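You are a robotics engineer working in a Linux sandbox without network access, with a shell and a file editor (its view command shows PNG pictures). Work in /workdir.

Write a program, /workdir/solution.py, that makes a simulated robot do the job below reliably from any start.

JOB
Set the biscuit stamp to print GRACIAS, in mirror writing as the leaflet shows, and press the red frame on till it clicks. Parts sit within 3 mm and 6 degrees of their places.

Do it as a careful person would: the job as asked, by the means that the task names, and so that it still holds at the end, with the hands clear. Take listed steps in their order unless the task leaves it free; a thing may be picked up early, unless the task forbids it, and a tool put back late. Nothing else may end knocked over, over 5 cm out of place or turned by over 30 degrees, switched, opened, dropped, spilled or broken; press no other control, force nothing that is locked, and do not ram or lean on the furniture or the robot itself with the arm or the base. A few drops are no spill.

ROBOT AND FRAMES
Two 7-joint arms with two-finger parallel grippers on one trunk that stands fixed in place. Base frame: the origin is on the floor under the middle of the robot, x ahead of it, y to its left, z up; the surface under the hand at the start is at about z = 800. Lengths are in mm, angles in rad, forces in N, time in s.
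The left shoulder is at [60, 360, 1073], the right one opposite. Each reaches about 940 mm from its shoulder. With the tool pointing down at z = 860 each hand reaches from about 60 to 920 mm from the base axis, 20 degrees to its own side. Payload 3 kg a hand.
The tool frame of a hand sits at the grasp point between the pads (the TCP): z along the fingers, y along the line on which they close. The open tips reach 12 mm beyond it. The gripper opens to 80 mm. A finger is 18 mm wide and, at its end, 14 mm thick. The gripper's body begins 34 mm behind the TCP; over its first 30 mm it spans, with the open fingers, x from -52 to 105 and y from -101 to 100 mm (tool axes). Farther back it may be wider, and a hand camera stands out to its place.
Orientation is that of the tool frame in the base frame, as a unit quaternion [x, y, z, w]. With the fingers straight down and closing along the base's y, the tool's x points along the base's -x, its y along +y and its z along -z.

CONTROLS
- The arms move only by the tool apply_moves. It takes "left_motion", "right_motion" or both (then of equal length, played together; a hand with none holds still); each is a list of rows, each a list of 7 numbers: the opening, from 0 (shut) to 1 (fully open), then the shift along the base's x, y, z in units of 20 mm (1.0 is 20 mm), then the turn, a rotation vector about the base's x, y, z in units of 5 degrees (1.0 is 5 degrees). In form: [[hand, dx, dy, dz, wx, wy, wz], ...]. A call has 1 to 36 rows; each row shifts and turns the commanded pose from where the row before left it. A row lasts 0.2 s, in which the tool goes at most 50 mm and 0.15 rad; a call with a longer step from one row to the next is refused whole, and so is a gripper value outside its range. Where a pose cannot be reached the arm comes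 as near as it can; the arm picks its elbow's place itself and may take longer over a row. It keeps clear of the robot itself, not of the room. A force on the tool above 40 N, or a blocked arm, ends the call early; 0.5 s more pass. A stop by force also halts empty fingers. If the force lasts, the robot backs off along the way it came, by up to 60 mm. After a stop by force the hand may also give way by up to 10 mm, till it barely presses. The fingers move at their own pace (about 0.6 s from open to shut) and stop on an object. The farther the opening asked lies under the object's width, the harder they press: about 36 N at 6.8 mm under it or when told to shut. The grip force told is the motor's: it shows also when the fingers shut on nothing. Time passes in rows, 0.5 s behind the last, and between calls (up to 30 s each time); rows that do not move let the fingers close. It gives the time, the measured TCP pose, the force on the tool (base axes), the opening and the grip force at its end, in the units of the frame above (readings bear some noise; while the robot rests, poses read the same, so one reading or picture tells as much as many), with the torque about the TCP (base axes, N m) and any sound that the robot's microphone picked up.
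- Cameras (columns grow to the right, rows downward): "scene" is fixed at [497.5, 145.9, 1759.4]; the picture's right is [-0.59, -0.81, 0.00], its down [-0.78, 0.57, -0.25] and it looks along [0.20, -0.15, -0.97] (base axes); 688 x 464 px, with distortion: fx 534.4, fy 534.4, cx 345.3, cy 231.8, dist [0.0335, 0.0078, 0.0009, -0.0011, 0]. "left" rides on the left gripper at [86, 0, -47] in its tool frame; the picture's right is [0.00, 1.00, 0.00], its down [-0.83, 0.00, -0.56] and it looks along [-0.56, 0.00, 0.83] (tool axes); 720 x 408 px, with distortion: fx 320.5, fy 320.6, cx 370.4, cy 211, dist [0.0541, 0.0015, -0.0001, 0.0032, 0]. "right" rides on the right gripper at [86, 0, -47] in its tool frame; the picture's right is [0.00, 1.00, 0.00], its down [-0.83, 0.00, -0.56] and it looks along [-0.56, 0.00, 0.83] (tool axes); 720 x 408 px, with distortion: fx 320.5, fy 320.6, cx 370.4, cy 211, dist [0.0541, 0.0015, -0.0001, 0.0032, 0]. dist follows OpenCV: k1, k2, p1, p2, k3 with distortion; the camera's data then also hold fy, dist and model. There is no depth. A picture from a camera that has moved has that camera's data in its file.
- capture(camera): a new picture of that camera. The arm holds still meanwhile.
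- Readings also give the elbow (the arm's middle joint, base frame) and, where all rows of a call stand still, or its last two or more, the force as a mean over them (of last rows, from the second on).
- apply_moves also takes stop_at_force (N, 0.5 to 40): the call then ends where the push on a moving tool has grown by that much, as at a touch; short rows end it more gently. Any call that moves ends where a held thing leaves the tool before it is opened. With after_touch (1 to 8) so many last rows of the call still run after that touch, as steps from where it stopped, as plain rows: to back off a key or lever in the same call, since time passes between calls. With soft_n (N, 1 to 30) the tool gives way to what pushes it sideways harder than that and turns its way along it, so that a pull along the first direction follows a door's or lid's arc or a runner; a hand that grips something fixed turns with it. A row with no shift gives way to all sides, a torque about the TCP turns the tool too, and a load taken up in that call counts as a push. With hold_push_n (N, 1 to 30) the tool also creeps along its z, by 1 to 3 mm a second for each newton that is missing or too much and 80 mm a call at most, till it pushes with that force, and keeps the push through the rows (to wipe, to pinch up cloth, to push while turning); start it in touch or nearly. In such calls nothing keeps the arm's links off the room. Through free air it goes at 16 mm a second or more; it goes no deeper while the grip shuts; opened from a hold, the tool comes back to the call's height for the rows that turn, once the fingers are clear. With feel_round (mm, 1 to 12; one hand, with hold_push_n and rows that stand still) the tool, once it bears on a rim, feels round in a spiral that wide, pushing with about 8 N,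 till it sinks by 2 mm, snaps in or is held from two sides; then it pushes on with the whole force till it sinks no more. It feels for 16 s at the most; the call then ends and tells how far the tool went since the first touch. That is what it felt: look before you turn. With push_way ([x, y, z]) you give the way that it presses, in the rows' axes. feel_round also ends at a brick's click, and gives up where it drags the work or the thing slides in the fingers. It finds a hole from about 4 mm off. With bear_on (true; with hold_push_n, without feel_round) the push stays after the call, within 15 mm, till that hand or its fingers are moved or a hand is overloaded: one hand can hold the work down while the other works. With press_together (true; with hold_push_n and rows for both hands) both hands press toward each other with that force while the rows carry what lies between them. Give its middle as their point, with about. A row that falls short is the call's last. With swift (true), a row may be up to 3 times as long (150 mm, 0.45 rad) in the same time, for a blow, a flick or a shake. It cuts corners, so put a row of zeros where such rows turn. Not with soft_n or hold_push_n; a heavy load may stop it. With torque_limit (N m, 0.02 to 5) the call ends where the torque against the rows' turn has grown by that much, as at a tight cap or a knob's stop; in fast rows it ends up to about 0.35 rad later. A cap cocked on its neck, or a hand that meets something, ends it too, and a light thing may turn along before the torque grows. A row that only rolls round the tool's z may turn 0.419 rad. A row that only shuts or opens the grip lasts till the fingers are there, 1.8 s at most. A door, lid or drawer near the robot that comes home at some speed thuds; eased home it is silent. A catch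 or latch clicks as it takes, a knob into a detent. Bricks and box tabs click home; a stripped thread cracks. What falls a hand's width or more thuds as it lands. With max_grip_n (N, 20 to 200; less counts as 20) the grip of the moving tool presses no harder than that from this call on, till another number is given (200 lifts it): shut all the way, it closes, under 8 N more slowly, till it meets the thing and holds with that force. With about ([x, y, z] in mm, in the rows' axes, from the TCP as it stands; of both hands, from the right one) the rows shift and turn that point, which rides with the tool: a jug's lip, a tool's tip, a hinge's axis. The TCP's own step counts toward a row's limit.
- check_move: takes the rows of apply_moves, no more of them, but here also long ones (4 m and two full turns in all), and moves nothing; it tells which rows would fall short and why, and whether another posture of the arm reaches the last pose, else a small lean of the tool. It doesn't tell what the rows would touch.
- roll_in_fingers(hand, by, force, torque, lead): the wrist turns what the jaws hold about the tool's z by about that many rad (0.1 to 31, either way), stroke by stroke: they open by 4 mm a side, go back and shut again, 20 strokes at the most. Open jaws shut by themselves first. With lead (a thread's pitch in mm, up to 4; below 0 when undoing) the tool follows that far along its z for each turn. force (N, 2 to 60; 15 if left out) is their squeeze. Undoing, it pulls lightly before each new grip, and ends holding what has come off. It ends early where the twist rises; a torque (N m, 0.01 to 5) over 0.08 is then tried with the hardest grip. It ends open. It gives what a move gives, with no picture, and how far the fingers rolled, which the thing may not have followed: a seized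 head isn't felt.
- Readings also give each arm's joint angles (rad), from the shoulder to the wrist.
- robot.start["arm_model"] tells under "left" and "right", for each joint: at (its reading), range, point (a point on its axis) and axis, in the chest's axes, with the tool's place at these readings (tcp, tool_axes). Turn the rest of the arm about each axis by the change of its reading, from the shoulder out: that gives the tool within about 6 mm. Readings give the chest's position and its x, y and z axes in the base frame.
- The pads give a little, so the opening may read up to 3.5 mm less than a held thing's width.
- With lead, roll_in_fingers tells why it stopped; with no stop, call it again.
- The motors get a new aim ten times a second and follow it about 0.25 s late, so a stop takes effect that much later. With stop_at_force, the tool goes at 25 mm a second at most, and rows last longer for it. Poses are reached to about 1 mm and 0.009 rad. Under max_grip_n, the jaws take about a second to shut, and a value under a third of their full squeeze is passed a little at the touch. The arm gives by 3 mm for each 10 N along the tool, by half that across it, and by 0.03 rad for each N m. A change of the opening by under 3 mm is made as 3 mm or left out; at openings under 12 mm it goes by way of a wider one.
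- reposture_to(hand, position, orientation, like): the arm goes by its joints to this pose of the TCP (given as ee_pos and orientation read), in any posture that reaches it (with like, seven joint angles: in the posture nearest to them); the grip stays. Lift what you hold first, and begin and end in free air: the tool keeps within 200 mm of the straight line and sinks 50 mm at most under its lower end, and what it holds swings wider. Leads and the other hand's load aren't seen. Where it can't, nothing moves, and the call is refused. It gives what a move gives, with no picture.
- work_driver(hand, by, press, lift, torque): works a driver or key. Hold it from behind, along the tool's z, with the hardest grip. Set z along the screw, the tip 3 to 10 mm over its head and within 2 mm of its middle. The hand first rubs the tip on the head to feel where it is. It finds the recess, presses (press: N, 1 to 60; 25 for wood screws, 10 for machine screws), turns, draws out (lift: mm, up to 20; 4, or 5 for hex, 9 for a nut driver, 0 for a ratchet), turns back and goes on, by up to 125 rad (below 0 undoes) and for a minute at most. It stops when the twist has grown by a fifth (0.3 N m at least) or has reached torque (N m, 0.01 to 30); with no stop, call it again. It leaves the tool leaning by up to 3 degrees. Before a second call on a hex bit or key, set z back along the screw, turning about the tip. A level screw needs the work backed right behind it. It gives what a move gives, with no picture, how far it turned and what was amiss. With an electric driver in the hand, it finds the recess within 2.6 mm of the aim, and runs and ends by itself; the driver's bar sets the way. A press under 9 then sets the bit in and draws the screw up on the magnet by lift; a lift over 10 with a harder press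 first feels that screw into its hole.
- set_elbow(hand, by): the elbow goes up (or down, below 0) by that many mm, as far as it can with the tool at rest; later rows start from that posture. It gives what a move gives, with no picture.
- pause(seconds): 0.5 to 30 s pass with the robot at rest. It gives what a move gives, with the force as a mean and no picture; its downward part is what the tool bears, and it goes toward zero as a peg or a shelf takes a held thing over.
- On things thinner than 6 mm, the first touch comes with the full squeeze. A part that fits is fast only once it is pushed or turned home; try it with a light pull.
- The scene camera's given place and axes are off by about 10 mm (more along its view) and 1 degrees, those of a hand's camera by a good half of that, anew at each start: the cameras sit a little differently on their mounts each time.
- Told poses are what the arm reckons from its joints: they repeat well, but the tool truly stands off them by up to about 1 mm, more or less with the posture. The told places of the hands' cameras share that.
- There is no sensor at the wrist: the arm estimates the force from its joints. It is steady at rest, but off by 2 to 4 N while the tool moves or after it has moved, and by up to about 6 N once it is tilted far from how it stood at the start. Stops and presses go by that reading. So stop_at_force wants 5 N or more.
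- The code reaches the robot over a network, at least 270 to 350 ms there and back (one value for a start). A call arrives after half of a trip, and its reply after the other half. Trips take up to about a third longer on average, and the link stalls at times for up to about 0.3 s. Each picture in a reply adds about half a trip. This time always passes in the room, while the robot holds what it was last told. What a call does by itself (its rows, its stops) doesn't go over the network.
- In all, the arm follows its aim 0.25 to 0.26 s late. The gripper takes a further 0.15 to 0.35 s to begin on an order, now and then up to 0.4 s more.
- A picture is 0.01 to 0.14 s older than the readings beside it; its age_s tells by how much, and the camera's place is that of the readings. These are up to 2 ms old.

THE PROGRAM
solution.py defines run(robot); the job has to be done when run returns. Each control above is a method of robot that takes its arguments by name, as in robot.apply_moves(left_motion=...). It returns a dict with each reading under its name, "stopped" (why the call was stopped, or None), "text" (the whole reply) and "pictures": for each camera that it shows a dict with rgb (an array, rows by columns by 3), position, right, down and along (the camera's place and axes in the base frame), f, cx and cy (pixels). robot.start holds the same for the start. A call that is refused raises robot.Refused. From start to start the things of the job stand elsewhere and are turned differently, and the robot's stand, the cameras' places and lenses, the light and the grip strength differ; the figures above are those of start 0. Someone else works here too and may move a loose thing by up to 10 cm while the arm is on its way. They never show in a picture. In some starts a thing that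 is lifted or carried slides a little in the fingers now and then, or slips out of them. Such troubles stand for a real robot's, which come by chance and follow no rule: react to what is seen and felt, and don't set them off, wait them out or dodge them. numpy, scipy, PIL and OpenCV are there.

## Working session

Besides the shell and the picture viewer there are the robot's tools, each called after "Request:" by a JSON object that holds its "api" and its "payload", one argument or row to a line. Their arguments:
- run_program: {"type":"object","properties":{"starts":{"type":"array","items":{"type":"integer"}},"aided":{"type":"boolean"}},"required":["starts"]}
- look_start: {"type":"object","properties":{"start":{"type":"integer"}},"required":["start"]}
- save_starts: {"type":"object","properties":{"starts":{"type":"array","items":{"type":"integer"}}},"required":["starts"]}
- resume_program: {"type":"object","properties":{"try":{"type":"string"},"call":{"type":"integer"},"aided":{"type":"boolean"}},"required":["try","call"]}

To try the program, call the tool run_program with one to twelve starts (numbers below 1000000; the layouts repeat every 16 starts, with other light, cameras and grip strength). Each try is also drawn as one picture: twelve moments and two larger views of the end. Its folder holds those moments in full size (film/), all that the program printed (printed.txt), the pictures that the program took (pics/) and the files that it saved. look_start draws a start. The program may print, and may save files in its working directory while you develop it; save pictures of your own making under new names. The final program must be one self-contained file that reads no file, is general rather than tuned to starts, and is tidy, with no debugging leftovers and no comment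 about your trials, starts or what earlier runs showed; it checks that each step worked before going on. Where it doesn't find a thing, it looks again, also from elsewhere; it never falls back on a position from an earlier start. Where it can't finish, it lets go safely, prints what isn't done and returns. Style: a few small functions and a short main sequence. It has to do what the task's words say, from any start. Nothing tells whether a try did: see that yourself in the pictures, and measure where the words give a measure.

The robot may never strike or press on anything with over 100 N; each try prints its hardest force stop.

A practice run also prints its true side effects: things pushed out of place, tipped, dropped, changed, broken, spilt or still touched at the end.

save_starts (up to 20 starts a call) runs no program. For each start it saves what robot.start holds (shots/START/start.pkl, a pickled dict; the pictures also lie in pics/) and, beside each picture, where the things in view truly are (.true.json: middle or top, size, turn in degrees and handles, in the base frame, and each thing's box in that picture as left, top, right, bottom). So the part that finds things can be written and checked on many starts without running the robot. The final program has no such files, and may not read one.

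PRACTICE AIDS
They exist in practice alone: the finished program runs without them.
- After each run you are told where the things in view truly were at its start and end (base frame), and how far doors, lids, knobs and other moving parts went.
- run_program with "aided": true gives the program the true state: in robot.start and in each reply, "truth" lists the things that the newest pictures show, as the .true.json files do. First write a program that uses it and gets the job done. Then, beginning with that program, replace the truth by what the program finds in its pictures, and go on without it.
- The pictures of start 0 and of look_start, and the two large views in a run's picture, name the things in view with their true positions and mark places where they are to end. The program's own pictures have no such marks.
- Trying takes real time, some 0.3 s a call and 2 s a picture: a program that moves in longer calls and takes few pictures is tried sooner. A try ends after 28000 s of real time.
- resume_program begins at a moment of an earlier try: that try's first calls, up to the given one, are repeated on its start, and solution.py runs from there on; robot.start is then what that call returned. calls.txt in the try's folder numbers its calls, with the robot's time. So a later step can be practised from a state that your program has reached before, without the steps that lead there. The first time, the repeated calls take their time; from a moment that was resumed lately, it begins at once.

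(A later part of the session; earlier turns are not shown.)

```bash
cd /workdir && cat src/d_arm.py src/e_plan.py
```

```text
# ---------------------------------------------------------------- room to move

class Relief:
    """The height of whatever stands on the table, as a map with 1 mm cells."""

    CORNER, SIZE = np.array([-100.0, -900.0]), (1400, 1800)

    def __init__(self, heights=None):
        self.heights = np.full(self.SIZE, TABLE, np.float32) if heights is None else heights.copy()

    def add(self, points):
        """Fill the outline of these points up to the highest of them."""
        outline = cv2.convexHull(np.round(points[:, 1::-1] - self.CORNER[::-1]).astype(np.int32))
        patch = cv2.fillConvexPoly(np.zeros(self.SIZE, np.float32), outline, points[:, 2].max())
        np.maximum(self.heights, patch, out=self.heights)

    def among(self, things):
        """A copy with these things on it, widened by a narrow and by a wide margin."""
        relief = Relief(self.heights)
        for thing in things:
            for part in thing.shape.boxes:
                relief.add(apply(thing.pose, corners([part])))
        relief.narrow, relief.wide = (cv2.dilate(relief.heights, disc(r)) for r in (2, 8))
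        return relief

    def under(self, points, heights):
        """How high the map is under each point."""
        i, j = (np.round(points[..., k] - self.CORNER[k]).astype(int).clip(0, self.SIZE[k] - 1) for k in (0, 1))
        return heights[i, j]

    def room(self, poses, points, heights):
        """For each pose, the least height of its points over the map."""
        points = points @ poses[:, :3, :3].transpose(0, 2, 1) + poses[:, None, :3, 3]
        return (points[..., 2] - self.under(points, heights)).min(-1)


def disc(radius):
    return cv2.getStructuringElement(cv2.MORPH_ELLIPSE, (2 * radius + 1, 2 * radius + 1))


def finger_points(opening):
    """Points on both fingers in the tool frame; the fingers thicken toward the hand."""
    points = lattice((-9, 0, -34), (9, 1, 12), 6)
    points[:, 1] = opening / 2 + points[:, 1] * np.interp(points[:, 2], (-34, -6, 12), (28, 16, 14))
    return np.r_[points, points * (1, -1, 1)]


HAND = np.concatenate([lattice(*box(21, 102, -46, -34), 14), lattice(*box(32, 102, -100, -46), 28),
                       lattice((-52, -18, -80), (-30, 18, -35), 16), lattice((72, -20, -80), (110, 20, -39), 14),
                       lattice(*box(58, 58, -280, -100), 60)])
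JOINT = np.array([(x, y, -55.0 if x or y else -80.0) for x, y in product((-60, 0, 60), repeat=2)])


# ---------------------------------------------------------------- arms

class Arm:
    """One arm with its hand and camera."""

    REACH, UPPER, FORE = 704.0, 326.6, 392.8
    UNITS = np.array([20.0, 20.0, 20.0, 5.0, 5.0, 5.0])

    def __init__(self, robot, name):
        self.robot, self.name, self.camera = robot, name, Camera(robot, name)
        model = robot.start["arm_model"][name]
        self.shoulder = np.add(robot.start["chest position"], model["point"][0])
        self.side = np.sign(self.shoulder[1])
        self.sense = np.sign([model["axis"][0][2], -np.dot(model["axis"][6], model["tool_axes"][2])])
        self.twists = np.sort(np.degrees(model["range"][6]) * self.sense[1]) + (16, -16)
        self.read(robot.start)
        self.eye = inv(self.pose) @ told_pose(robot.start["pictures"][name])
        self.aim, self.settled, self.opening = self.pose, 3, 80.0
        self.load = self.hold = self.grasp = None

    def read(self, reply):
        self.pose = shift(*reply[self.name + "_ee_pos"])
        self.pose[:3, :3] = Rotation.from_quat(reply[self.name + "_orientation"]).as_matrix()
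        self.width, self.joints, self.text = reply[self.name + "_width"], reply[self.name + "_joint angles"], reply["text"]

    def look(self):
        """A picture from the hand. Its camera's axes are told more finely than the tool's, its place less well."""
        view = self.camera.look()
        self.pose = placed(view.told @ inv(self.eye), self.pose[:3, 3])
        view.told = self.pose @ self.eye
        for finger in np.split(finger_points(self.width), 2):
            view.cover(apply(self.pose, finger))
        if self.load:
            self.load.pose = self.pose @ self.hold
        return view

    def measure_load(self, view):
        """See how the load sits in the fingers: as it was taken or sunk a little, unless it has clearly moved further."""
        view, shape, half = copy(view), self.load.shape, self.grasp.width / 2 + 0.3
        view.told = self.eye
        view.uncover()
        fingers = [Thing(Shape([box(8.5, 14, -34, 11.5)], [], 1), shift(y=side * (half + 14))) for side in (-1, 1)]

        def support(thing):
            return redness(thing, [view]) if shape is FRAME else 0

        sunk = [shift(z=z) @ self.hold for z in (0, -1, 1.5, 3)]
        pivots = np.array([0, -1, 1]) * 170 / shape.corners.max()
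        moved = [shift(x, 0, z) @ turn(y=a) @ self.hold for x, z, a in product((0, -3, 3), (0, -3, 3), pivots)]
        fits = [best_fit(shape, sunk, [view], CLOSE[2:], fingers, support, firmness=(5, 0.3, 1.5, 1.5, 15, 1.5)),
                best_fit(shape, moved, [view], CLOSE, fingers, support, firmness=(0.3, 0.3, 0.3, 1.5, 0.3, 1.5))]
        merits = [agreement + support(thing) for thing, agreement in fits]
        found, agreement = fits[int(merits[1] > merits[0] + 0.15)]
        note('load', agreement, step_between(self.hold, found.pose), *([] if found is fits[1][0] else ['alt', fits[1][1], step_between(self.hold, fits[1][0].pose)[::2]]), fits[0][1])
        if agreement < 0.42:
            raise Trouble("a part sits askew in the fingers")
        self.hold, self.load.pose = found.pose, self.pose @ found.pose

    def bearing(self, poses):
        return np.degrees(np.arctan2(poses[:, 1, 3] - self.shoulder[1], poses[:, 0, 3] - self.shoulder[0]))

    def coordinates(self, poses):
        """Place, swing from straight down, and yaw as the wrist can take it."""
        spin = Rotation.from_matrix(poses[:, :3, :3] @ DOWN[:3, :3])
        yaw = 2 * np.arctan2(*spin.as_quat()[:, 2:].T)
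        swing = (spin * Rotation.from_rotvec(np.outer(-yaw, (0, 0, 1)))).as_rotvec()
        least = self.bearing(poses) + self.twists.mean() - 180
        return np.c_[poses[:, :3, 3], np.degrees(swing[:, :2]), least + (np.degrees(yaw) - least) % 360]

    def posture(self, poses):
        """For each pose, wrist, elbow and forearm axis with the elbow on top."""
        axis = poses[:, :3, 2]
        knuckle = poses[:, :3, 3] - 207 * axis
        forearm = knuckle - self.shoulder
        for _ in range(4):
            wrist = knuckle - 88 * unit(forearm - axis * dot(forearm, axis))
            span, out = norm(wrist - self.shoulder, axis=1)[:, None], unit(wrist - self.shoulder)
            up = unit((0, 0, 1) - out * out[:, 2:])
            run = (span ** 2 + self.UPPER ** 2 - self.FORE ** 2) / (2 * span)
            rise = np.sqrt(np.maximum(self.UPPER ** 2 - run ** 2, 0))
            slope = np.arctan2(rise, span - run) + 0.21
            forearm = out * np.cos(slope) - up * np.sin(slope)
        return wrist, self.shoulder + out * run + up * rise, forearm

    def slack(self, poses):
        """For each pose, what is left to the arm's nearest limit, in mm or degrees."""
        wrist, _, forearm = self.posture(poses)
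        span = norm(wrist - self.shoulder, axis=1)
        bend = np.degrees(np.arccos(dot(forearm, poses[:, :3, 2])[:, 0]))
        twist = np.degrees(np.arctan2(dot(forearm, poses[:, :3, 1]), -dot(forearm, poses[:, :3, 0])))[:, 0]
        twist = (-twist - self.twists.mean() + 180) % 360 + self.twists.mean() - 180
        plain = self.coordinates(poses)[:, 5] - self.bearing(poses)
        return np.min([self.REACH - span, span - 260, bend - 24, 50 - abs(twist - plain),
                       twist - self.twists[0], self.twists[1] - twist, 260 + self.side * poses[:, 1, 3]], 0)

    def room(self, poses, relief, opening):
        """For each pose, how far fingers, hand and arm stay above everything, margins taken off."""
        wrist, elbow, _ = self.posture(poses)
        links = np.r_[np.linspace(wrist, elbow, 9), np.linspace(elbow, self.shoulder, 7)[1:4]][:, :, None] + JOINT
        return np.min([relief.room(poses, finger_points(opening), relief.narrow) - 1.5,
                       relief.room(poses, HAND, relief.wide) - 3,
                       (links[..., 2] - relief.under(links, relief.wide)).min((0, 2))], 0)

    def clearance(self, poses, relief):
        """The same for the hand as it is now, with what it holds."""
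        room = self.room(poses, relief, max(self.width, self.opening))
        if self.load:
            room = np.minimum(room, relief.room(poses, apply(self.hold, self.load.shape.points), relief.wide))
        return room

    @staticmethod
    def line(stops, detail=1):
        """Poses along straight lines through these coordinates, so many to a row."""
        steps = []
        for a, b in zip(stops, stops[1:]):
            rows = max(norm((b - a)[:3]) / 40, (norm((b - a)[3:5]) + abs(b - a)[5]) / 7.5, 1)
            steps += list(np.linspace(a, b, detail * int(np.ceil(rows)) + 1)[1:])
        return np.array([shift(*q[:3]) @ turn(*q[3:5]) @ turn(z=q[5]) @ DOWN for q in steps])

    def route(self, goal, relief):
        """The shortest of a few ways to the goal that keeps the hand and its load clear."""
        ends = self.coordinates(np.array([self.pose, goal]))
        ways = [ends]
        for height, inset in product((890, 920, 960, 1020, 1110, 1160), (0, 0.12, 0.3)):
            over = [np.r_[q[:2] + inset * (self.shoulder[:2] - q[:2]), max(q[2], height), q[3:]] for q in ends]
            erect = [q * (1, 1, 1, 0, 0, 1) for q in over]
            ways += [[ends[0], *over, ends[1]], [ends[0], *erect, ends[1]]]
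        for way in sorted(ways, key=lambda w: abs(np.diff(w, axis=0)).sum()):
            poses = np.r_[[self.pose], self.line(way, 4)]
            room = self.clearance(poses, relief)
            gone = np.r_[0, norm(np.diff(poses[:, :3, 3], axis=0), axis=1).cumsum()]
            need = np.minimum(np.minimum(room[0] + gone / 8, room[-1] + (gone[-1] - gone) / 8) - 1, 14)
            if (room >= need).all() and self.slack(poses).min() > min(-8, self.slack(poses[:1])[0] - 1):
                return self.line(way)
        raise Trouble("the %s hand finds no free way" % self.name)

    def follow(self, poses, **options):
        """Move through the poses, one a row, and tell whether the arm came through unhindered."""
        rows = []
        for T in [*poses, poses[-1]]:
            step = np.round(step_between(self.aim, T) / self.UNITS, 2)
            self.aim = nudged(self.aim, step * self.UNITS)
            rows.append([self.opening / 80, *step.tolist()])
        for first in range(0, len(rows), 36):
            reply = self.robot.apply_moves(**{self.name + "_motion": rows[first:first + 36]}, **options)
            self.read(reply)
            if reply["stopped"] or "out of reach" in self.text:
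                self.aim, self.settled = self.pose, 0
                self.check_load()
                return False
        # Rows count from the commanded pose, which is not told: it is averaged from the readings.
        self.settled = min(self.settled + 1, 4)
        self.aim = nudged(self.aim, step_between(self.aim, self.pose) / self.settled)
        self.check_load()
        return True

    def check_load(self):
        if self.load and "left the tool" in self.text:
            self.grip(0)
        if self.load and self.width < 10:
            self.load = None
            raise Trouble("a part slipped out of the fingers")

    def unwind(self, relief):
        """Bring an elbow that has strayed back on top, where there is room for it."""
        stray, here = abs(self.joints[2]), self.pose[None]
        if stray < 0.35 or self.clearance(here, relief)[0] < 20 + 40 * stray ** 2:
            return
        bearing = self.bearing(here)[0]
        first, last = np.radians([bearing, self.coordinates(here)[0, 5] - bearing]) * self.sense
        try:
            self.read(self.robot.reposture_to(
                hand=self.name, position=self.pose[:3, 3].tolist(), like=[first, 0.3, 0, self.joints[3], 0, 1.3, last],
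                orientation=Rotation.from_matrix(self.pose[:3, :3]).as_quat().tolist()))
            self.aim, self.settled = self.pose, 0
        except self.robot.Refused:
            pass

    def go(self, goal, relief):
        """Move to the goal through free air."""
        for _ in range(2):
            self.follow(self.route(goal, relief))
            self.unwind(relief)
            if norm(step_between(self.pose, goal)) < 4:
                return
        raise Trouble("the %s hand did not get where it should" % self.name)

    def slide(self, goal, **options):
        """Move straight to the goal."""
        return self.follow(self.line(self.coordinates(np.array([self.pose, goal]))), **options)

    def lower(self, goal, step, force):
        """Move straight to the goal in short rows, and tell whether nothing was in the way."""
        way = step_between(self.pose, goal)
        count = int(max(norm(way[:3]) / step, norm(way[3:]) / 4)) + 1
        return self.follow([nudged(self.pose, way * (k + 1) / count) for k in range(count)], stop_at_force=force)

    def grip(self, opening):
        self.opening = opening
        self.read(self.robot.apply_moves(**{self.name + "_motion": [[opening / 80, 0, 0, 0, 0, 0, 0]]}))

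    def rise(self):
        """Take a hand that is down among the parts straight up."""
        if self.pose[2, 3] < TABLE + 110:
            self.slide(shift(z=50) @ self.pose)

    def park(self, relief):
        goal = shift(620, 480 * self.side, 1130) @ turn(z=-90 * self.side) @ DOWN
        if norm(step_between(self.pose, goal)) > 4:
            self.go(goal, relief)

    def lookouts(self, point, distances, relief):
        """Poses within reach from which the camera looks at the point."""
        poses = []
        for distance, yaw, pitch, roll in product(distances, range(0, 360, 15), (-10, 5, 20, 34), (-15, 0, 15)):
            T = turn(z=yaw) @ DOWN @ turn(roll, pitch)
            poses.append(placed(T, point - apply(T @ self.eye, (0, 0, distance))))
        poses = np.array(poses)
        poses = poses[self.slack(poses) > 5]
        return poses[self.clearance(poses, relief) > 20] if len(poses) else poses


# ---------------------------------------------------------------- planning

# The tool's pose on the part, and that pose once the pads have squared the part up.
Grasp = namedtuple("Grasp", "pose squared width opening cost neat")


def grasps(axis, width, low, high, lifts, steepness=(-2, 2), neat=True):
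    """Grasps that close along one axis of a part and keep the finger tips from passing a box."""
    middle, half, found = np.add(high, low) / 2, np.subtract(high, low) / 2, []
    for angle, y, lift in product(range(0, 360, 10), np.eye(3)[axis] * [[1], [-1]], lifts):
        z = apply(turn(*angle * y), np.eye(3)[axis - 1])
        T = shift(*middle + np.clip(2 * z, -1, 1) * (half - 12 * abs(z) - 9 * abs(np.cross(y, z))) - lift * z)
        T[:3, :3] = np.c_[np.cross(y, z), y, z]
        if steepness[0] < -z[2] < steepness[1]:
            found.append(Grasp(T, T, width, width + 12, 0.8 * lift / max(*lifts, 1), neat))
    return found


def askew(grasp, roll, yaw, x):
    """A grasp whose pads meet a tile at an angle or off its middle; good enough to get it out of a tight place."""
    skew = np.hypot(roll, yaw)
    opening, cost = 3 * round((grasp.width + 9 + skew / 5) / 3), grasp.cost + (skew / 16) ** 2 + abs(x) / 8
    return Grasp(grasp.pose @ turn(roll, 0, yaw) @ shift(x), grasp.pose, grasp.width, opening, cost, False)


def touch(T, opening, side):
    """The hand turned like T, with the lowest edge of a finger tip on the origin."""
    tip = np.array([0, side * (opening / 2 + 7), 12]) - np.sign(T[2, :3].round(2)) * (9, 7 if side else 14, 0)
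    return Grasp(placed(T, -apply(T, tip)), None, 0, opening, abs(side) / 2 + 4 * abs(T[2, 1]), False)


GRASPS = {
    TILE: grasps(1, 22, (-10, 0, 14), (10, 0, 20), (0,), (0.7, 2)) + grasps(1, 22, (-6, 0, 13), (6, 0, 20), (0,), (0.4, 0.7))
    + grasps(1, 26, (-5, 0, 1), (5, 0, 21), (0, 5), (-2, 0.4))
    + grasps(0, 18, (0, -7, 6), (0, 7, 17), (0, 4, 8)) + grasps(2, 23.5, (-5, -7, 11.7), (5, 7, 11.7), (0, 5)),
    FRAME: [g for x in (0, -55, 55) for g in grasps(1, 44, (x - 12, 0, 5), (x + 12, 0, 19), (0, 4, 9), (0.8, 2), x == 0)],
    BLOCK: grasps(1, 56, (-12, 0, -30), (12, 0, -12), (0, 7), (0.8, 2)),
}
ASKEW = [askew(*choice) for choice in product(GRASPS[TILE], (-22, -11, 0, 11, 22), (-30, -15, 0, 15, 30), (-3, 0, 3))]
TOUCHES = [touch(turn(z=yaw) @ DOWN @ turn(roll, pitch), *finger)
           for yaw, roll, pitch, finger in product(range(0, 360, 15), (-12, 0, 12), range(-45, 46, 15), ((0, 0), (80, -1), (80, 1)))]
LEANS = [turn(), turn(20), turn(-20), turn(y=20), turn(y=-20)]


def merits(arms, poses, choices, relief):
    """For each arm, pose of a part and grasp: how good the hand's pose is, or minus infinity."""
    tools = np.array(poses)[:, None] @ np.array([g.pose for g in choices])
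    openings = np.array([g.opening for g in choices])
    lean = np.degrees(np.arccos(np.clip(-tools[..., 2, 2], -1, 1)))
    merit = np.full((len(arms), *lean.shape), -np.inf)
    for (arm, mine), opening in product(zip(arms, merit), set(openings)):
        chosen = (lean < 47) & (openings == opening)
        if chosen.any():
            slack, room = arm.slack(tools[chosen]), arm.room(tools[chosen], relief, opening)
            good = np.minimum(slack, 25) / 20 + np.minimum(room, 6) / 8 - (lean[chosen] / 25) ** 2 - 2
            mine[chosen] = np.where((slack > 0) & (room > 0), good, -np.inf)
    return merit - [g.cost for g in choices]


def offers(arms, thing, relief, least=-np.inf):
    """The best grasps, of at least this merit, at which a thing can be taken where it is; and their merits for each arm."""
    for choices in [GRASPS[thing.shape]] + [ASKEW] * (thing.shape is TILE):
        merit = merits(arms, [thing.pose], choices, relief)[:, 0]
        best = [i for i in np.argsort(-merit.max(0))[:80] if merit[:, i].max() > least]
        if best:
            return [choices[i] for i in best], merit[:, best]
    raise NoWay("no hand can get at a part")


def free_spots(board, relief, count):
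    """Level places far from all else, near the middle of the arms' reach."""
    points = apply(board.pose, grid(np.arange(-200, 201, 20), np.arange(-260, 101, 20), 0)).reshape(-1, 3)
    points[:, 2] = surface(board, points)
    around = points[:, None] + grid(*[np.arange(-120, 121, 6)] * 2, 0).reshape(-1, 3)
    rise, away = relief.under(around, relief.narrow) - around[..., 2], norm(around - points[:, None], axis=2)
    space = np.where(abs(rise) > 4, np.where(rise > 15, away, 2 * away), 120).min(1)
    merit, spots = np.minimum(space, 70) - norm(points[:, :2] - (600, 0), axis=1) / 8, []
    for _ in range(count):
        spots.append(points[merit.argmax()])
        merit[norm(points - spots[-1], axis=1) < 60] = -np.inf
    return spots


def level_places(shape, board, relief):
    """Places where a long part rests on one level with room round it, the handiest first."""
    low, high = shape.corners.min(0), shape.corners.max(0)
    base, around = (grid(np.linspace(-1, 1, 30) * (high[0] + m), np.linspace(-1, 1, 15) * (high[1] + m), low[2]) for m in (3, 22))
    places = []
    for x, y, yaw in product(range(-160, 161, 20), range(-240, 101, 20), range(0, 360, 15)):
        T = board.pose @ shift(x, y) @ turn(z=yaw)
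        T[2, 3] = surface(board, T[:3, 3]) - low[2]
        level = T[2, 3] + low[2]
        if relief.under(apply(T, base), relief.heights).min() > level - 3 < relief.under(apply(T, around), relief.narrow).max() < level + 3:
            places.append((norm(T[:2, 3] - (600, 0)) + 0.7 * abs((yaw + 90) % 180 - 90) - 5 * level, T))
    return [T for _, T in sorted(places, key=lambda place: place[0])]


def spare_places(shape, board, relief, rests=RESTS[:1]):
    """Free places to put a part down."""
    if shape is not TILE:
        return level_places(shape, board, relief)[:150 if len(rests) > 1 else 16]
    return [resting(turn(z=yaw) @ rest, spot, spot[2])
            for spot, rest, yaw in product(free_spots(board, relief, 3), rests, range(0, 360, 30))]


def way_stations(arms, shape, goals, board, relief):
    """The goals, then the places from which one move leads there, then those two moves off; each with its worth."""
    worth = np.zeros(len(goals))
    yield goals, worth
    stops = spare_places(shape, board, relief, RESTS[:5])
    choices, leans = [g for g in GRASPS[shape] if g.neat and g.cost < 0.5], LEANS[:5 if shape is TILE else 1]
    lifting = merits(arms, stops, choices, relief)
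    for _ in range(3):
        values = (lifting + (merits(arms, goals, choices, relief) + worth[:, None]).max(1, keepdims=True)).max((0, 2))
        best = np.flatnonzero(np.isfinite(values))
        if not len(best):
            return
        goals = [leaned(stops[i], lean) for i in best for lean in leans]
        worth = np.array([values[i] - lean_of(lean) / 40 for i in best for lean in leans])
        yield goals, worth


def leaned(T, lean):
    return resting(T @ lean, apply(T, MIDDLE), apply(T, TILE.corners)[:, 2].min()) if lean_of(lean) else T


def plan(thing, arms, choices, merit, goals, board, relief):
    """The next move that brings a thing nearer to a goal: arm, grasp, where to take it, and whether that is a goal.

    Where no grasp suits both ends, the thing is set down on the way; a tile may be let go leaning, to tip over.
    """
    up = abs(thing.pose[2, :3]).argmax()
    for moves, (places, worth) in enumerate(way_stations(arms, thing.shape, goals, board, relief)):
        total = merits(arms, places, [g._replace(pose=g.squared) for g in choices], relief) + worth[:, None] + merit[:, None]
        plain = [T[2, up] * np.sign(thing.pose[2, up]) > 0.99 and apply(T, MIDDLE)[2] < TABLE + 30 for T in places]
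        total[:, ~np.array(plain)[:, None] & ~np.array([g.neat for g in choices])] = -np.inf
        if np.isfinite(total).any():
            arm, place, grasp = np.unravel_index(total.argmax(), total.shape)
            return arms[arm], choices[grasp], places[place], moves == 0
    raise NoWay("no hand can take a part where it has to go")


def top_of(tile, way):
    """Where a finger presses on a tile to draw it this way: behind the middle, so that it does not tip."""
    return shift(*(apply(tile.pose, MIDDLE) - 3 * unit(way))[:2], apply(tile.pose, TILE.corners)[:, 2].max())


def plan_drag(tile, arms, board, relief):
    """Arm, touch and way with which a finger tip can draw a tile out of a tight place."""
    middle, options = apply(tile.pose, MIDDLE), []
    for angle, length in product(range(0, 360, 15), (30, 60)):
        way = length * (board.pose @ turn(z=angle))[:3, 0]
        steps = np.array([shift(*share * way) for share in np.linspace(0, 1, 7)])
        room = relief.room(steps @ tile.pose, TILE.points, relief.narrow)
        if room.min() > min(room[0], 0) - 3 and surface(board, middle + way) == surface(board, middle):
            merit = merits(arms, steps[::3] @ top_of(tile, way), TOUCHES, relief).min(1)
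            after = merits(arms, [steps[-1] @ tile.pose], GRASPS[TILE], relief).max()
            arm, choice = np.unravel_index(merit.argmax(), merit.shape)
            options.append((merit.max() + max(after, -6) - norm(middle + way - board.place) / 60, arms[arm], TOUCHES[choice], way))
    if not any(np.isfinite(option[0]) for option in options):
        raise NoWay("no finger can get at a tile")
    return max(options, key=lambda option: option[0])[1:]


def pockets(block, index):
    """The poses in which a letter of the word may sit."""
    return [block.pose @ shift(POCKETS[index], 0, -9) @ turn(z=yaw) for yaw in (0, 180)[:1 + (WORD[index] in REVERSIBLE)]]


def seats(block):
    """The poses in which the frame may sit."""
    return [block.pose @ shift(z=-12) @ turn(z=yaw) for yaw in (0, 180)]


def sits_at(thing, poses, distance=3, angle=6):
    steps = np.array([step_between(T, thing.pose) for T in poses])
    return ((norm(steps[:, :3], axis=1) < distance) & (norm(steps[:, 3:], axis=1) < angle)).any()
```

```bash
cd /workdir && cat src/f_job.py src/z_dev.py; cat brief.py off.py
```

```text
# ---------------------------------------------------------------- keeping track of things

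def varied(poses, count):
    """A few of the poses whose orientations differ most."""
    flat = poses[:, :3, :3].reshape(-1, 9)
    chosen = [poses[:, 2, 0].argmax()]
    while len(chosen) < count:
        chosen.append(norm(flat[:, None] - flat[chosen], axis=2).min(1).argmax())
    return poses[chosen]


class Bench:
    """The arms, and what is known about the things in front of them."""

    def __init__(self, robot):
        self.arms, self.scene = [Arm(robot, name) for name in ("left", "right")], Camera(robot, "scene")
        self.ground, self.random = Relief(np.full(Relief.SIZE, TABLE + 240, np.float32)), np.random.default_rng(0)
        self.board = self.leaflet = self.block = self.frame = None
        self.loose, self.letters, self.clicked = [], {}, False

    def things(self):
        """The parts that lie about or sit in the block."""
        for index, tile in self.letters.items():
            tile.pose = pockets(self.block, index)[0]
        return self.loose + list(self.letters.values()) * (self.block in self.loose)

    def tiles(self):
        return [t for t in self.loose if t.shape is TILE]

    def scenery(self, without=None):
        return [t for t in self.things() + [self.board, self.leaflet] if t is not without]

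    def relief(self, without=None):
        return self.ground.among([t for t in (self.loose if without is self.block else self.things()) if t is not without])

    def send(self, arm, goal):
        """Move one arm, with the other out of its way."""
        relief = self.relief()
        for other in self.arms:
            if other is not arm:
                other.park(relief)
        arm.go(goal, relief)

    def tour(self):
        """Pictures from above with the arms out of the way, and from both hands from several sides."""
        for arm in self.arms:
            arm.rise()
            arm.opening = 0 if arm.load else 80
            arm.park(self.relief())
        views = [self.scene.look()]
        board, relief = find_board(views), Relief()
        relief.add(apply(board.pose, corners([box(700, 400, 0, 110)])))
        for y in range(0, 200, 10):
            relief.add(apply(board.pose, corners([((-255, 140 + y, 0), (255, 400, min(1.38 * y + 10, 260)))])))
        relief = relief.among([])
        for arm in self.arms:
            target = board.place + (0, 90 * arm.side, 0) + self.random.uniform(-20, 20, 3)
            poses = varied(arm.lookouts(target, (270, 330), relief), 5)
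            for T in poses[arm.coordinates(poses)[:, 5].argsort()[::int(arm.side)]]:
                arm.go(T, relief)
                views.append(arm.look())
                if arm.load:
                    views[-1].cover(apply(arm.load.pose, 1.2 * arm.load.shape.corners))
            arm.park(relief)
        return views

    def survey(self):
        """Find everything anew."""
        views, cameras = self.tour(), [self.scene] + [arm.camera for arm in self.arms]
        held = [arm.load for arm in self.arms]
        self.board = calibrate(views, cameras)
        self.leaflet, self.loose, self.letters = find_leaflet(views, self.board), [], {}
        for name, find in (("block", find_block), ("frame", find_frame)):
            if getattr(self, name) is None or getattr(self, name) not in held:
                part, agreement = find(views, self.board, self.leaflet, self.scenery())
                note('survey', name, agreement, step_between(np.eye(4), inv(self.board.pose) @ part.pose))
                if agreement < 0.42:
                    raise Trouble("the %s is not to be seen" % name)
                setattr(self, name, part)
                self.loose.append(part)
        if self.block in self.loose:
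            self.read_word(views)
        for _ in range(2):
            spots = tile_spots(views, self.board, self.leaflet, self.things())
            found = sorted((find_tile(spot, views, self.board, self.scenery()) for spot in spots), key=lambda pair: -pair[0])
            self.loose += [tile for _, tile in found if tile]
            note('  spots', [(m, t.letter, apply(inv(self.board.pose), t.place), lean_of(t.pose)) if t else '-' for m, t in found if not t or m < 0.85 or not t.letter or lean_of(t.pose) > 5])
            fit(self.things() + [self.board], views, (5, 4, 3, 3, 2, 2, 1.5), self.scenery(), cameras + views)
        for tile in self.tiles():
            tile.pose = levelled(tile.pose)
        self.ground = find_relief(views, self.board, self.leaflet, self.things())
        note('SURVEY', ''.join(t.letter or '?' for t in self.tiles()), list(self.letters))

    def read_word(self, views):
        """See which letters sit in their pockets. A new word is set so that it stands upright below the leaflet."""
        self.letters, readings = {}, []
        tiles = [t for t in (tile_at(pockets(self.block, i)[0], views, self.scenery()) for i in range(len(WORD))) if t]
        for block in (Thing(BLOCK, self.block.pose @ turn(z=yaw)) for yaw in (0, 180)):
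            letters = {i: t for (i, letter), t in product(enumerate(WORD), tiles)
                       if t.letter == letter and sits_at(t, pockets(block, i))}
            readings.append((len(letters) + block.pose[:3, 1] @ self.board.pose[:3, 1] / 3, block.pose, letters))
        _, self.block.pose, self.letters = max(readings, key=lambda reading: reading[0])
        self.loose += [t for t in tiles if t not in self.letters.values()]

    def track(self, arm, thing):
        """Take a close picture, and bring the poses of a resting thing and of the arm's load up to date."""
        view, seated = arm.look(), self.letters if thing is self.block else {}
        others = [t for t in self.scenery(thing) if t not in seated.values()]
        if arm.load:
            arm.measure_load(view)
            others.append(arm.load)

        def support(guess):
            tiles = [guess] if thing.shape is TILE else [Thing(TILE, pockets(guess, i)[0]) for i in seated]
            return redness(guess, [view]) if thing is self.frame else sum(read_letter(t, [view], others) for t in tiles)

        if thing.shape is TILE:
            guesses = [nudged(thing.pose, np.array([x, y, 0, 0, 0, yaw]))
                       for (x, y), yaw in product([(0, 0), *product((-2, 2), repeat=2)], (0, -12, 12))]
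        else:
            guesses = [thing.pose @ shift(x, y) for x, y in [(0, 0), *product(range(-6, 7, 2), (-1.5, 1.5))]]
        found, agreement = best_fit(stamp(seated) if seated else thing.shape, guesses, [view], CLOSE, others, support,
                                    firmness=(0.1, 0.1, 30, 10, 10, 0.05))
        note('track', kind(thing), agreement, step_between(thing.pose, found.pose), lean_of(found.pose))
        if agreement < 0.42:
            raise Trouble("a part is not where it was")
        thing.pose, thing.letter = found.pose, found.letter or thing.letter
        return view

    def inspect(self):
        """Read the word from above, and make sure that it is whole."""
        choices = []
        for arm in self.arms:
            for T in arm.lookouts(self.block.place, (170, 220), self.relief()):
                eye = inv(self.block.pose) @ T @ arm.eye
                choices.append((abs(eye[0, 0]) - eye[2, 2] - norm(step_between(arm.pose, T)) / 2000, arm, T))
        _, arm, T = max(choices, key=lambda choice: choice[0])
        self.send(arm, T)
        view = self.track(arm, self.frame if self.clicked else self.block)
        if self.clicked:
            self.block.pose = self.frame.pose @ shift(z=12)
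        self.read_word([view])
        if len(self.letters) < len(WORD):
            raise Trouble("the word is not whole")


# ---------------------------------------------------------------- handling

def approach(bench, arm, thing, pose):
    """Look at a thing from this pose, and tell whether it is what and where it was taken to be."""
    known = copy(thing)
    bench.send(arm, pose)
    bench.track(arm, thing)
    return thing.letter == known.letter and sits_at(thing, [known.pose], 8, 15)


def take(bench, arm, thing, grasp):
    """Grip a thing and lift it, unless a close look calls for a new plan."""
    arm.opening = grasp.opening
    if not approach(bench, arm, thing, shift(z=45) @ thing.pose @ grasp.pose):
        return
    goal = thing.pose @ grasp.pose
    up = unit((0, 0, 1) - goal[:3, 1] * goal[2, 1])
    arm.slide(shift(*32 * up) @ goal)
    free = arm.lower(goal, 4, 8)
    note('at', free, step_between(goal, arm.pose))
    if not free and norm(step_between(goal, arm.pose)[:3]) > 3:
        raise Trouble("something is in the way of the fingers")
    arm.grip(0)
    note('width', arm.width, grasp.width)
    if abs(arm.width - grasp.width) > (3 if grasp.neat else 9):
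        arm.grip(grasp.opening)
        raise Trouble("the fingers did not get hold of a part")
    hold, middle = inv(grasp.squared), thing.shape.corners.mean(0)
    arm.hold = placed(hold, apply(inv(arm.pose) @ thing.pose, middle) * (1, 0, 1) - hold[:3, :3] @ middle)
    arm.load, arm.grasp = thing, grasp
    bench.loose.remove(thing)
    arm.slide(shift(z=45) @ arm.pose)


def release(bench, arm):
    thing, arm.load = arm.load, None
    arm.grip(arm.grasp.opening)
    thing.pose = arm.pose @ arm.hold
    bench.loose.append(thing)
    arm.slide(shift(z=45) @ arm.pose)
    return thing


def set_down(bench, arm, place):
    """Put the load down, and see how it has come to rest."""
    goal = place @ inv(arm.hold)
    bench.send(arm, shift(z=30) @ goal)
    free = arm.lower(shift(z=0.5) @ goal, 3, 6)
    note('down', free, step_between(goal, arm.pose))
    if arm.pose[2, 3] - goal[2, 3] > 10:
        raise Trouble("something is in the way of a part")
    thing = release(bench, arm)
    if thing.shape is TILE:
        thing.pose = settled(thing.pose)
    thing.pose = shift(z=surface(bench.board, thing.place) - apply(thing.pose, thing.shape.corners)[:, 2].min()) @ thing.pose
    bench.track(arm, thing)


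def drag(bench, tile):
    """Press a finger tip on a tile and draw it into the open."""
    arm, finger, way = plan_drag(tile, bench.arms, bench.board, bench.relief(tile))
    note('DRAG', kind(tile), arm.name, finger.opening, arm.coordinates(finger.pose[None])[0], way)
    arm.opening = finger.opening
    if not approach(bench, arm, tile, shift(z=28) @ top_of(tile, way) @ finger.pose @ shift(z=-20)):
        return
    goal = top_of(tile, way) @ finger.pose
    arm.slide(shift(z=16) @ goal)
    free = arm.lower(shift(z=-5) @ goal, 1.5, 6)
    note('touch', free, step_between(goal, arm.pose))
    if free or arm.pose[2, 3] > goal[2, 3] + 6:
        raise Trouble("the finger did not come down on the tile")
    arm.follow([shift(*share * way - (0, 0, 2)) @ arm.pose for share in np.linspace(0, 1, 21)])
    note('dragged', step_between(goal, arm.pose), [l for l in arm.text.split('\n') if l.startswith(arm.name + '_force')])
    tile.pose = shift(*way) @ tile.pose
    arm.slide(shift(z=28) @ arm.pose @ shift(z=-20))
    bench.track(arm, tile)


def carry(bench, thing, goals, finish, least=-np.inf):
    """Take a thing, at a grasp of at least this merit, to a goal or to a place on the way there."""
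    relief, holders = bench.relief(thing), [arm for arm in bench.arms if arm.load is thing]
    goals = goals or spare_places(thing.shape, bench.board, relief)
    if holders:
        choices = holders, [holders[0].grasp._replace(squared=inv(holders[0].hold), neat=True)], np.zeros((1, 1))
    else:
        choices = bench.arms, *offers(bench.arms, thing, relief, least)
    arm, grasp, place, last = plan(thing, *choices, goals, bench.board, relief)
    note('PLAN', kind(thing), arm.name, grasp[2:], 180 - lean_of(thing.pose @ grasp.pose), 180 - lean_of(place @ grasp.squared), last)
    if not holders:
        take(bench, arm, thing, grasp)
    if arm.load:
        (finish if last else set_down)(bench, arm, place)


def advance(bench, things, goals=None, finish=set_down):
    """Make one move that brings one of the things nearer to a goal, or without goals, out of the way.

    A secure grasp is best; a tile that offers none is drawn into the open, if that can be done.
    """
    moves = [(carry, t, goals, finish, -4) for t in things] + [(drag, t) for t in things if t in bench.tiles()]
    for move, *arguments in moves + [(carry, t, goals, finish) for t in things]:
        with suppress(NoWay):
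            return move(bench, *arguments)
    raise NoWay("no hand can get at a part")


def mate(bench, arm, place, entry, spread):
    """Lower the load to its place in the block, whose rim it passes `entry` above that.

    Where the load lands on the rim it is tried again a little aside; the height at which it landed
    tells how far the camera misjudged it along the line of sight.
    """
    seat, misses = inv(bench.block.pose) @ place, []

    def tool(height, aside=(0, 0)):
        return bench.block.pose @ shift(*aside, height) @ seat @ inv(arm.hold)

    def height():
        return arm.pose[2, 3] - tool(0)[2, 3]

    bench.send(arm, tool(entry + 34))
    for attempt in range(12):
        view = bench.track(arm, bench.block)
        ray = unit(arm.load.place - view.pose[:3, 3]) @ bench.block.pose[:3, :3]
        aside = np.mean(misses[-3:] or [0]) * ray[:2] * ray[2] / (ray[2] ** 2 + 0.05)
        aside += spread * np.sqrt(attempt) * np.array([1.5 * np.cos(2.4 * attempt), np.sin(2.4 * attempt)])
        arm.slide(tool(entry + 20, aside))
        all(arm.lower(tool(z, aside), step, 6) for z, step in ((entry + 6, 5), (entry + 2.5, 3), (-2, 1.5)))
        if 1.5 < height() < entry - 3:
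            arm.lower(shift(z=-height() - 2) @ arm.pose, 1, 10)
        note('MATE', attempt, aside, step_between(tool(0), arm.pose) @ np.kron(np.eye(2), bench.block.pose[:3, :3]))
        if height() < 2.5:
            return
        misses += [height() - entry + 0.5] * int(abs(height() - entry) < 3)
        arm.slide(tool(entry + 34))
    raise Trouble("a part does not go into its place")


def insert(bench, arm, place):
    """Set the tile in the hand into its pocket, and see that it sits there."""
    index = min(range(len(WORD)), key=lambda i: norm(step_between(pockets(bench.block, i)[0], place)[:3]))
    mate(bench, arm, place, 9, 0.35)
    bench.letters[index] = release(bench, arm)
    bench.loose.remove(bench.letters[index])
    view = bench.track(arm, bench.block)
    tile = tile_at(pockets(bench.block, index)[0], [view], bench.scenery(bench.letters[index]))
    if not (tile and tile.letter == WORD[index] and sits_at(tile, pockets(bench.block, index))):
        raise Trouble("the letter %s does not sit in its pocket" % WORD[index])


def press(bench, arm, place):
    """Set the frame in the hand over the letters and press it till it clicks."""
    mate(bench, arm, place, 12, 0.7)
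    for force in (30, 34, 37):
        arm.lower(shift(z=-14) @ arm.pose, 1, force)
        bench.clicked = "snap" in arm.text or "click" in arm.text
        note('PRESS', force, bench.clicked, step_between(place @ inv(arm.hold), arm.pose))
        if bench.clicked:
            release(bench, arm)
            return
    raise Trouble("the frame does not click")


# ---------------------------------------------------------------- the job

def strays(bench):
    """What is left in a hand, or has come to lie on the block."""
    def on_block(thing):
        return (abs(apply(inv(bench.block.pose) @ thing.pose, thing.shape.points))[:, :2] < (93, 26)).all(1).any()

    return [arm.load for arm in bench.arms if arm.load] or [t for t in bench.loose if t is not bench.block and on_block(t)]


def steady_block(bench):
    """Move a block that is tilted or overhangs to a level place."""
    block = bench.block
    for _ in range(4):
        if lean_of(block.pose) < 2.5 and np.ptp(surface(bench.board, apply(block.pose, 0.95 * BLOCK.corners))) == 0:
            return
        advance(bench, [block])
        if not bench.letters and block.pose[:3, 1] @ bench.board.pose[:3, 1] < 0:
            block.pose = block.pose @ turn(z=180)
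    raise Trouble("the block does not stand firmly")


def set_letter(bench, index):
    """Bring a tile with this letter of the word into its pocket. Tiles that can't be read are stood up first."""
    for _ in range(10):
        if index in bench.letters:
            return
        right, unread = ([t for t in bench.tiles() if t.letter == letter] for letter in (WORD[index], None))
        if not right + unread:
            raise Trouble("no tile with the letter %s is to be seen" % WORD[index])
        try:
            advance(bench, sorted(right, key=lambda t: -t.pose[2, 2]), pockets(bench.block, index), insert)
        except NoWay:
            advance(bench, unread)
    raise Trouble("the letter %s is not set" % WORD[index])


def press_frame(bench):
    for _ in range(5):
        advance(bench, [bench.frame], seats(bench.block), press)
        if bench.clicked:
            return
    raise Trouble("the frame is not on")


def assemble(bench):
    """Look at everything, and go on with the job from where it stands."""
    bench.survey()
    if strays(bench):
        advance(bench, strays(bench))
        return
    steady_block(bench)
    for index in range(len(WORD)):
        set_letter(bench, index)
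    bench.inspect()
    press_frame(bench)
    bench.inspect()


def leave(bench, arm):
    """Put down what the hand still holds, and take it out of the way."""
    arm.rise()
    if arm.load:
        advance(bench, [arm.load])
    arm.park(bench.relief())


def attempt(step, *arguments):
    try:
        step(*arguments)
    except Trouble as trouble:
        print("Trouble:", trouble)
        note('TROUBLE', trouble)


def run(robot):
    bench = Bench(robot)
    for _ in range(ROUNDS):
        if not bench.clicked:
            attempt(assemble, bench)
    for arm in bench.arms:
        attempt(leave, bench, arm)
    missing = [letter for index, letter in enumerate(WORD) if index not in bench.letters]
    if missing:
        print("Not seen in their pockets:", " ".join(missing))
    print("The frame has clicked on." if bench.clicked else "Not done: the frame is not pressed on.")


import pickle, traceback, os
LOG, NOTES, LAST, MATES = [], [], {}, []
def note(*a):
    def f(x):
        if isinstance(x, (tuple, list)): return '(' + ' '.join(map(f, x)) + ')'
        if isinstance(x, np.ndarray): return '[' + ' '.join('%.1f' % v for v in x.ravel()) + ']'
        return '%.2f' % x if isinstance(x, float) else str(x)
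    if a[0] == 'MATE': MATES.append((len(LOG) - 1, LAST['r']))
    NOTES.append('%d/%d %.0fs ' % (LAST.get('n', 0), len(LOG) - 1, LAST.get('clock', 0)) + ' '.join(map(f, a)))
def kind(t): return 'block' if t.shape is BLOCK else 'frame' if t.shape is FRAME else 'tile ' + (t.letter or '?')
class Spy:
    def __init__(s, robot): s.robot, s.start, s.Refused = robot, robot.start, robot.Refused
    def __getattr__(s, name):
        def call(**k):
            LAST['n'] = LAST.get('n', 0) + 1
            r = getattr(s.robot, name)(**k)
            LAST['clock'] = r.get('clock', LAST.get('clock', 0))
            if name == 'capture':
                b = LAST['bench']; c = [a.camera for a in b.arms] + [b.scene]
                ts = b.loose + list(b.letters.values()) + [a.load for a in b.arms if a.load]
                st = dict(things=[(kind(t), t.pose, t.letter) for t in ts], clicked=b.clicked, letters={i: ts.index(t) for i, t in b.letters.items()},
                          grasps={a.name: tuple(a.grasp) if a.grasp else None for a in b.arms}, cams={x.name: (x.mount, x.cast) for x in c},
                          arms={a.name: (a.width, a.hold if a.load else None, ts.index(a.load) if a.load else None) for a in b.arms},
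                          fixed=(b.board.pose, b.leaflet.pose) if b.leaflet else None)
                pic = dict(r['pictures'][k['camera']]); pic['rgb'] = cv2.imencode('.png', pic['rgb'])[1]
                LOG.append(dict(cam=k['camera'], pic=pic, truth=r.get('truth'), r=LAST.get('r'), st=st, n=LAST['n']))
            else:
                LAST['r'] = {a: v for a, v in r.items() if a not in ('pictures', 'truth')}
                odd = [l for l in r['text'].split('\n') if any(w in l.lower() for w in ('reach', 'heard', 'click', 'thud', 'slip', 'blocked')) and not l.startswith('stopped')]
                if odd or r['stopped'] and 'changed by as much' not in r['stopped']: note('  !', name, str(r['stopped'])[:70], [l[:90] for l in odd])
            return r
        return call
_run, _init = run, Bench.__init__
def _spy_init(self, robot): LAST['bench'] = self; _init(self, robot)
Bench.__init__ = _spy_init
def run(robot):
    try:
        _run(Spy(robot))
    except Exception:
        note(traceback.format_exc()); print(traceback.format_exc()[-150:])
    finally:
        pickle.dump(dict(log=LOG, mates=MATES, start={k: v for k, v in robot.start.items()}), open('log.pkl', 'wb'))
        open('notes.txt', 'w').write('\n'.join(NOTES) + '\n')
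import sys,re
for run in sys.argv[1:]:
    print('==',run); line=''
    for l in open(f'runs/{run}/notes.txt'):
        w=l.split(); 
        if len(w)<3: continue
        tag=w[2]
        if tag=='PLAN':
            print(line); m=re.match(r'.*PLAN (?:tile )?(\S+) (\w)\w+ \((\S+) (\S+) (\S+) (\w)\w+\) (\S+) (\S+) (\w)',l); line='%s %s %s g%s/%s%s %2.0f>%2.0f%s'%(w[0],m[1],m[2],m[3],m[4],'' if m[6]=='T' else '!',float(m[7]),float(m[8]),'' if m[9]=='T' else ' stage'); first=True
        elif tag=='DRAG': print(line); line=w[0]+' '+' '.join(w[2:])
        elif tag in('touch','dragged'): line+=' '+' '.join(w[2:7])
        elif tag=='at': line+=' at%s%s'%('' if w[3]=='True' else 'X',w[6])
        elif tag=='width': line+=' w'+w[3][:-1]
        elif tag=='load':
            v=re.findall(r'-?\d+\.\d+',l.split('load')[1]); v=list(map(float,v))
            if first or max(abs(v[1]),abs(v[3]))>0.8 or abs(v[5])>2: line+=' L%.2f(%.1f %.1f p%.0f)'%(v[0],v[1],v[3],v[5])
            first=False
        elif tag=='MATE': v=re.findall(r'-?\d+\.\d+',l.split(']')[1]); line+=' '+v[2]
        elif tag=='PRESS': line+=' P'+w[3]+w[4][0]+w[7]
        elif tag=='TROUBLE': line+='\n  '+w[0]+' T:'+' '.join(w[3:])
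        elif tag=='SURVEY': line+='\n  '+w[0]+' S:'+' '.join(w[3:])
        elif tag=='!' and 'snap' not in l: line+=' !'+' '.join(w[4:])[:50]
    print(line)
# offline harness
import pickle, glob, types, numpy as np, cv2, time
from tools import montage, truth
np.set_printoptions(suppress=True,precision=2,linewidth=200)
def lib(parts='a_geom b_view c_find d_arm'):
    S=types.ModuleType('S')
    for p in parts.split(): exec(compile(open(f'/workdir/src/{p}.py').read(),p+'.py','exec'),S.__dict__)
    return S
SURV={0:'009',3:'009',**{n:'012' for n in (1,4,5,6,7,8,10,11,12,13,14)}}
def survey(S,n):
    D=pickle.load(open(f'runs/{SURV[n]}_start{n}/log.pkl','rb'))
    class R:
        start=D['start']
        def capture(s,camera): return dict(s.r,pictures={camera:s.pic})
    r=R(); arms={k:S.Arm(r,k) for k in('left','right')}; scene=S.Camera(r,'scene'); views=[]; T={}
    for l in D['log']:
        r.pic=l['pic']; r.r=l['r']
        if l['cam']=='scene': views.append(S.View(scene,r.pic))
        else: arms[l['cam']].read(l['r']); views.append(arms[l['cam']].look())
        for t in l['truth']: T[(t['name'],tuple(np.round(np.array(t['centre'])/5)))]=t
    return views,[arms['left'].camera,arms['right'].camera,scene],list(T.values()),arms
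def overlay(S,v,things,sc=3,pad=12,crop=True,col=(255,0,255)):
    im=cv2.resize(v.image,None,fx=sc,fy=sc,interpolation=cv2.INTER_CUBIC).clip(0,255).astype(np.uint8); U=[]
    for t in things:
        P=S.apply(t.pose,t.shape.points); u=v.project(P); U.append(u); u=u[~t.hides(P,v.pose[:3,3])]
        for p in u:
            if abs(p).max()<5000: cv2.circle(im,tuple(np.round((p+.5)*sc-.5).astype(int)),1 if sc>3 else 0,col,-1)
    if not crop: return im
    u=np.concatenate(U); lo=np.maximum(u.min(0)-pad,0); hi=np.maximum(u.max(0)+pad,lo+5)
    return im[int(lo[1]*sc):int(hi[1]*sc),int(lo[0]*sc):int(hi[0]*sc)]
def restore(S,n):
    V,C,T,A=survey(S,n); m,b,lf,bl,fr,tl=pickle.load(open('things/%d.pkl'%n,'rb'))
    for c,(mt,cast) in zip(C,m): c.mount,c.cast=mt,cast
    for v,mt in zip(V,m[3:]): v.mount=mt
    return V,C,T,A,S.Thing(S.BOARD,b),S.Thing(S.LEAFLET,lf),S.Thing(S.BLOCK,bl),S.Thing(S.FRAME,fr),[S.Thing(S.TILE,p,l) for p,l in tl]
def fitw(im,w,h):
    if im.size==0: return np.zeros((h,w,3),np.uint8)
    k=min(w/im.shape[1],h/im.shape[0]); return cv2.resize(im,None,fx=k,fy=k,interpolation=cv2.INTER_AREA if k<1 else cv2.INTER_CUBIC)
_D={}
def logged(S,run,k):
    """view k of a logged run, with the things as they were known just before it"""
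    if run not in _D: _D[run]=pickle.load(open(f'runs/{run}/log.pkl','rb'))
    D=_D[run]; l=D['log'][k]; pic=dict(l['pic']); pic['rgb']=cv2.imdecode(pic['rgb'],1); st=l['st']
    class R:
        start=D['start'] if 'left' in D['start'].get('pictures',{}) else pickle.load(open('shots/%s/start.pkl'%run.split('start')[1],'rb'))
        def capture(s,camera): return dict(l['r'],pictures={camera:pic})
    shapes={len(x.points):x for x in (S.TILE,S.BLOCK,S.FRAME)}; shapes.update({342:S.BLOCK,430:S.FRAME,'block':S.BLOCK,'frame':S.FRAME})
    things=[S.Thing(shapes.get(n,S.TILE),p,le) for n,p,le in st['things']]
    arm=None
    if l['cam']=='scene': c=S.Camera(R(),'scene'); c.mount,c.cast=st['cams']['scene']; v=S.View(c,pic)
    else:
        arm=S.Arm(R(),l['cam']); arm.camera.mount,arm.camera.cast=st['cams'][l['cam']]; arm.read(l['r']); arm.width,arm.hold,i=st['arms'][l['cam']]
        if i is not None: arm.load=things[i]
        v=arm.look()
    v.raw=pic['rgb']; v.truth=l['truth']; v.reply=l['r']
    return v,arm,things,([S.Thing(S.BOARD,st['fixed'][0]),S.Thing(S.LEAFLET,st['fixed'][1])] if st['fixed'] else [])
def zoom(S,v,things,box,sc=4,dots=True):
    x0,y0,x1,y1=box; im=cv2.resize(v.raw[y0:y1,x0:x1],None,fx=sc,fy=sc,interpolation=cv2.INTER_CUBIC)
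    for t,col in zip(things,[(255,0,255),(0,255,255),(255,255,0)]*9):
        P=S.apply(t.pose,t.shape.points); u=v.project(P); ok=v.shows(u)
        for o in things: ok&=~o.hides(P,v.pose[:3,3])
        for p in u[ok]: cv2.circle(im,tuple(np.round((p-(x0,y0)+.5)*sc-.5).astype(int)),1,col,-1)
    return im
```

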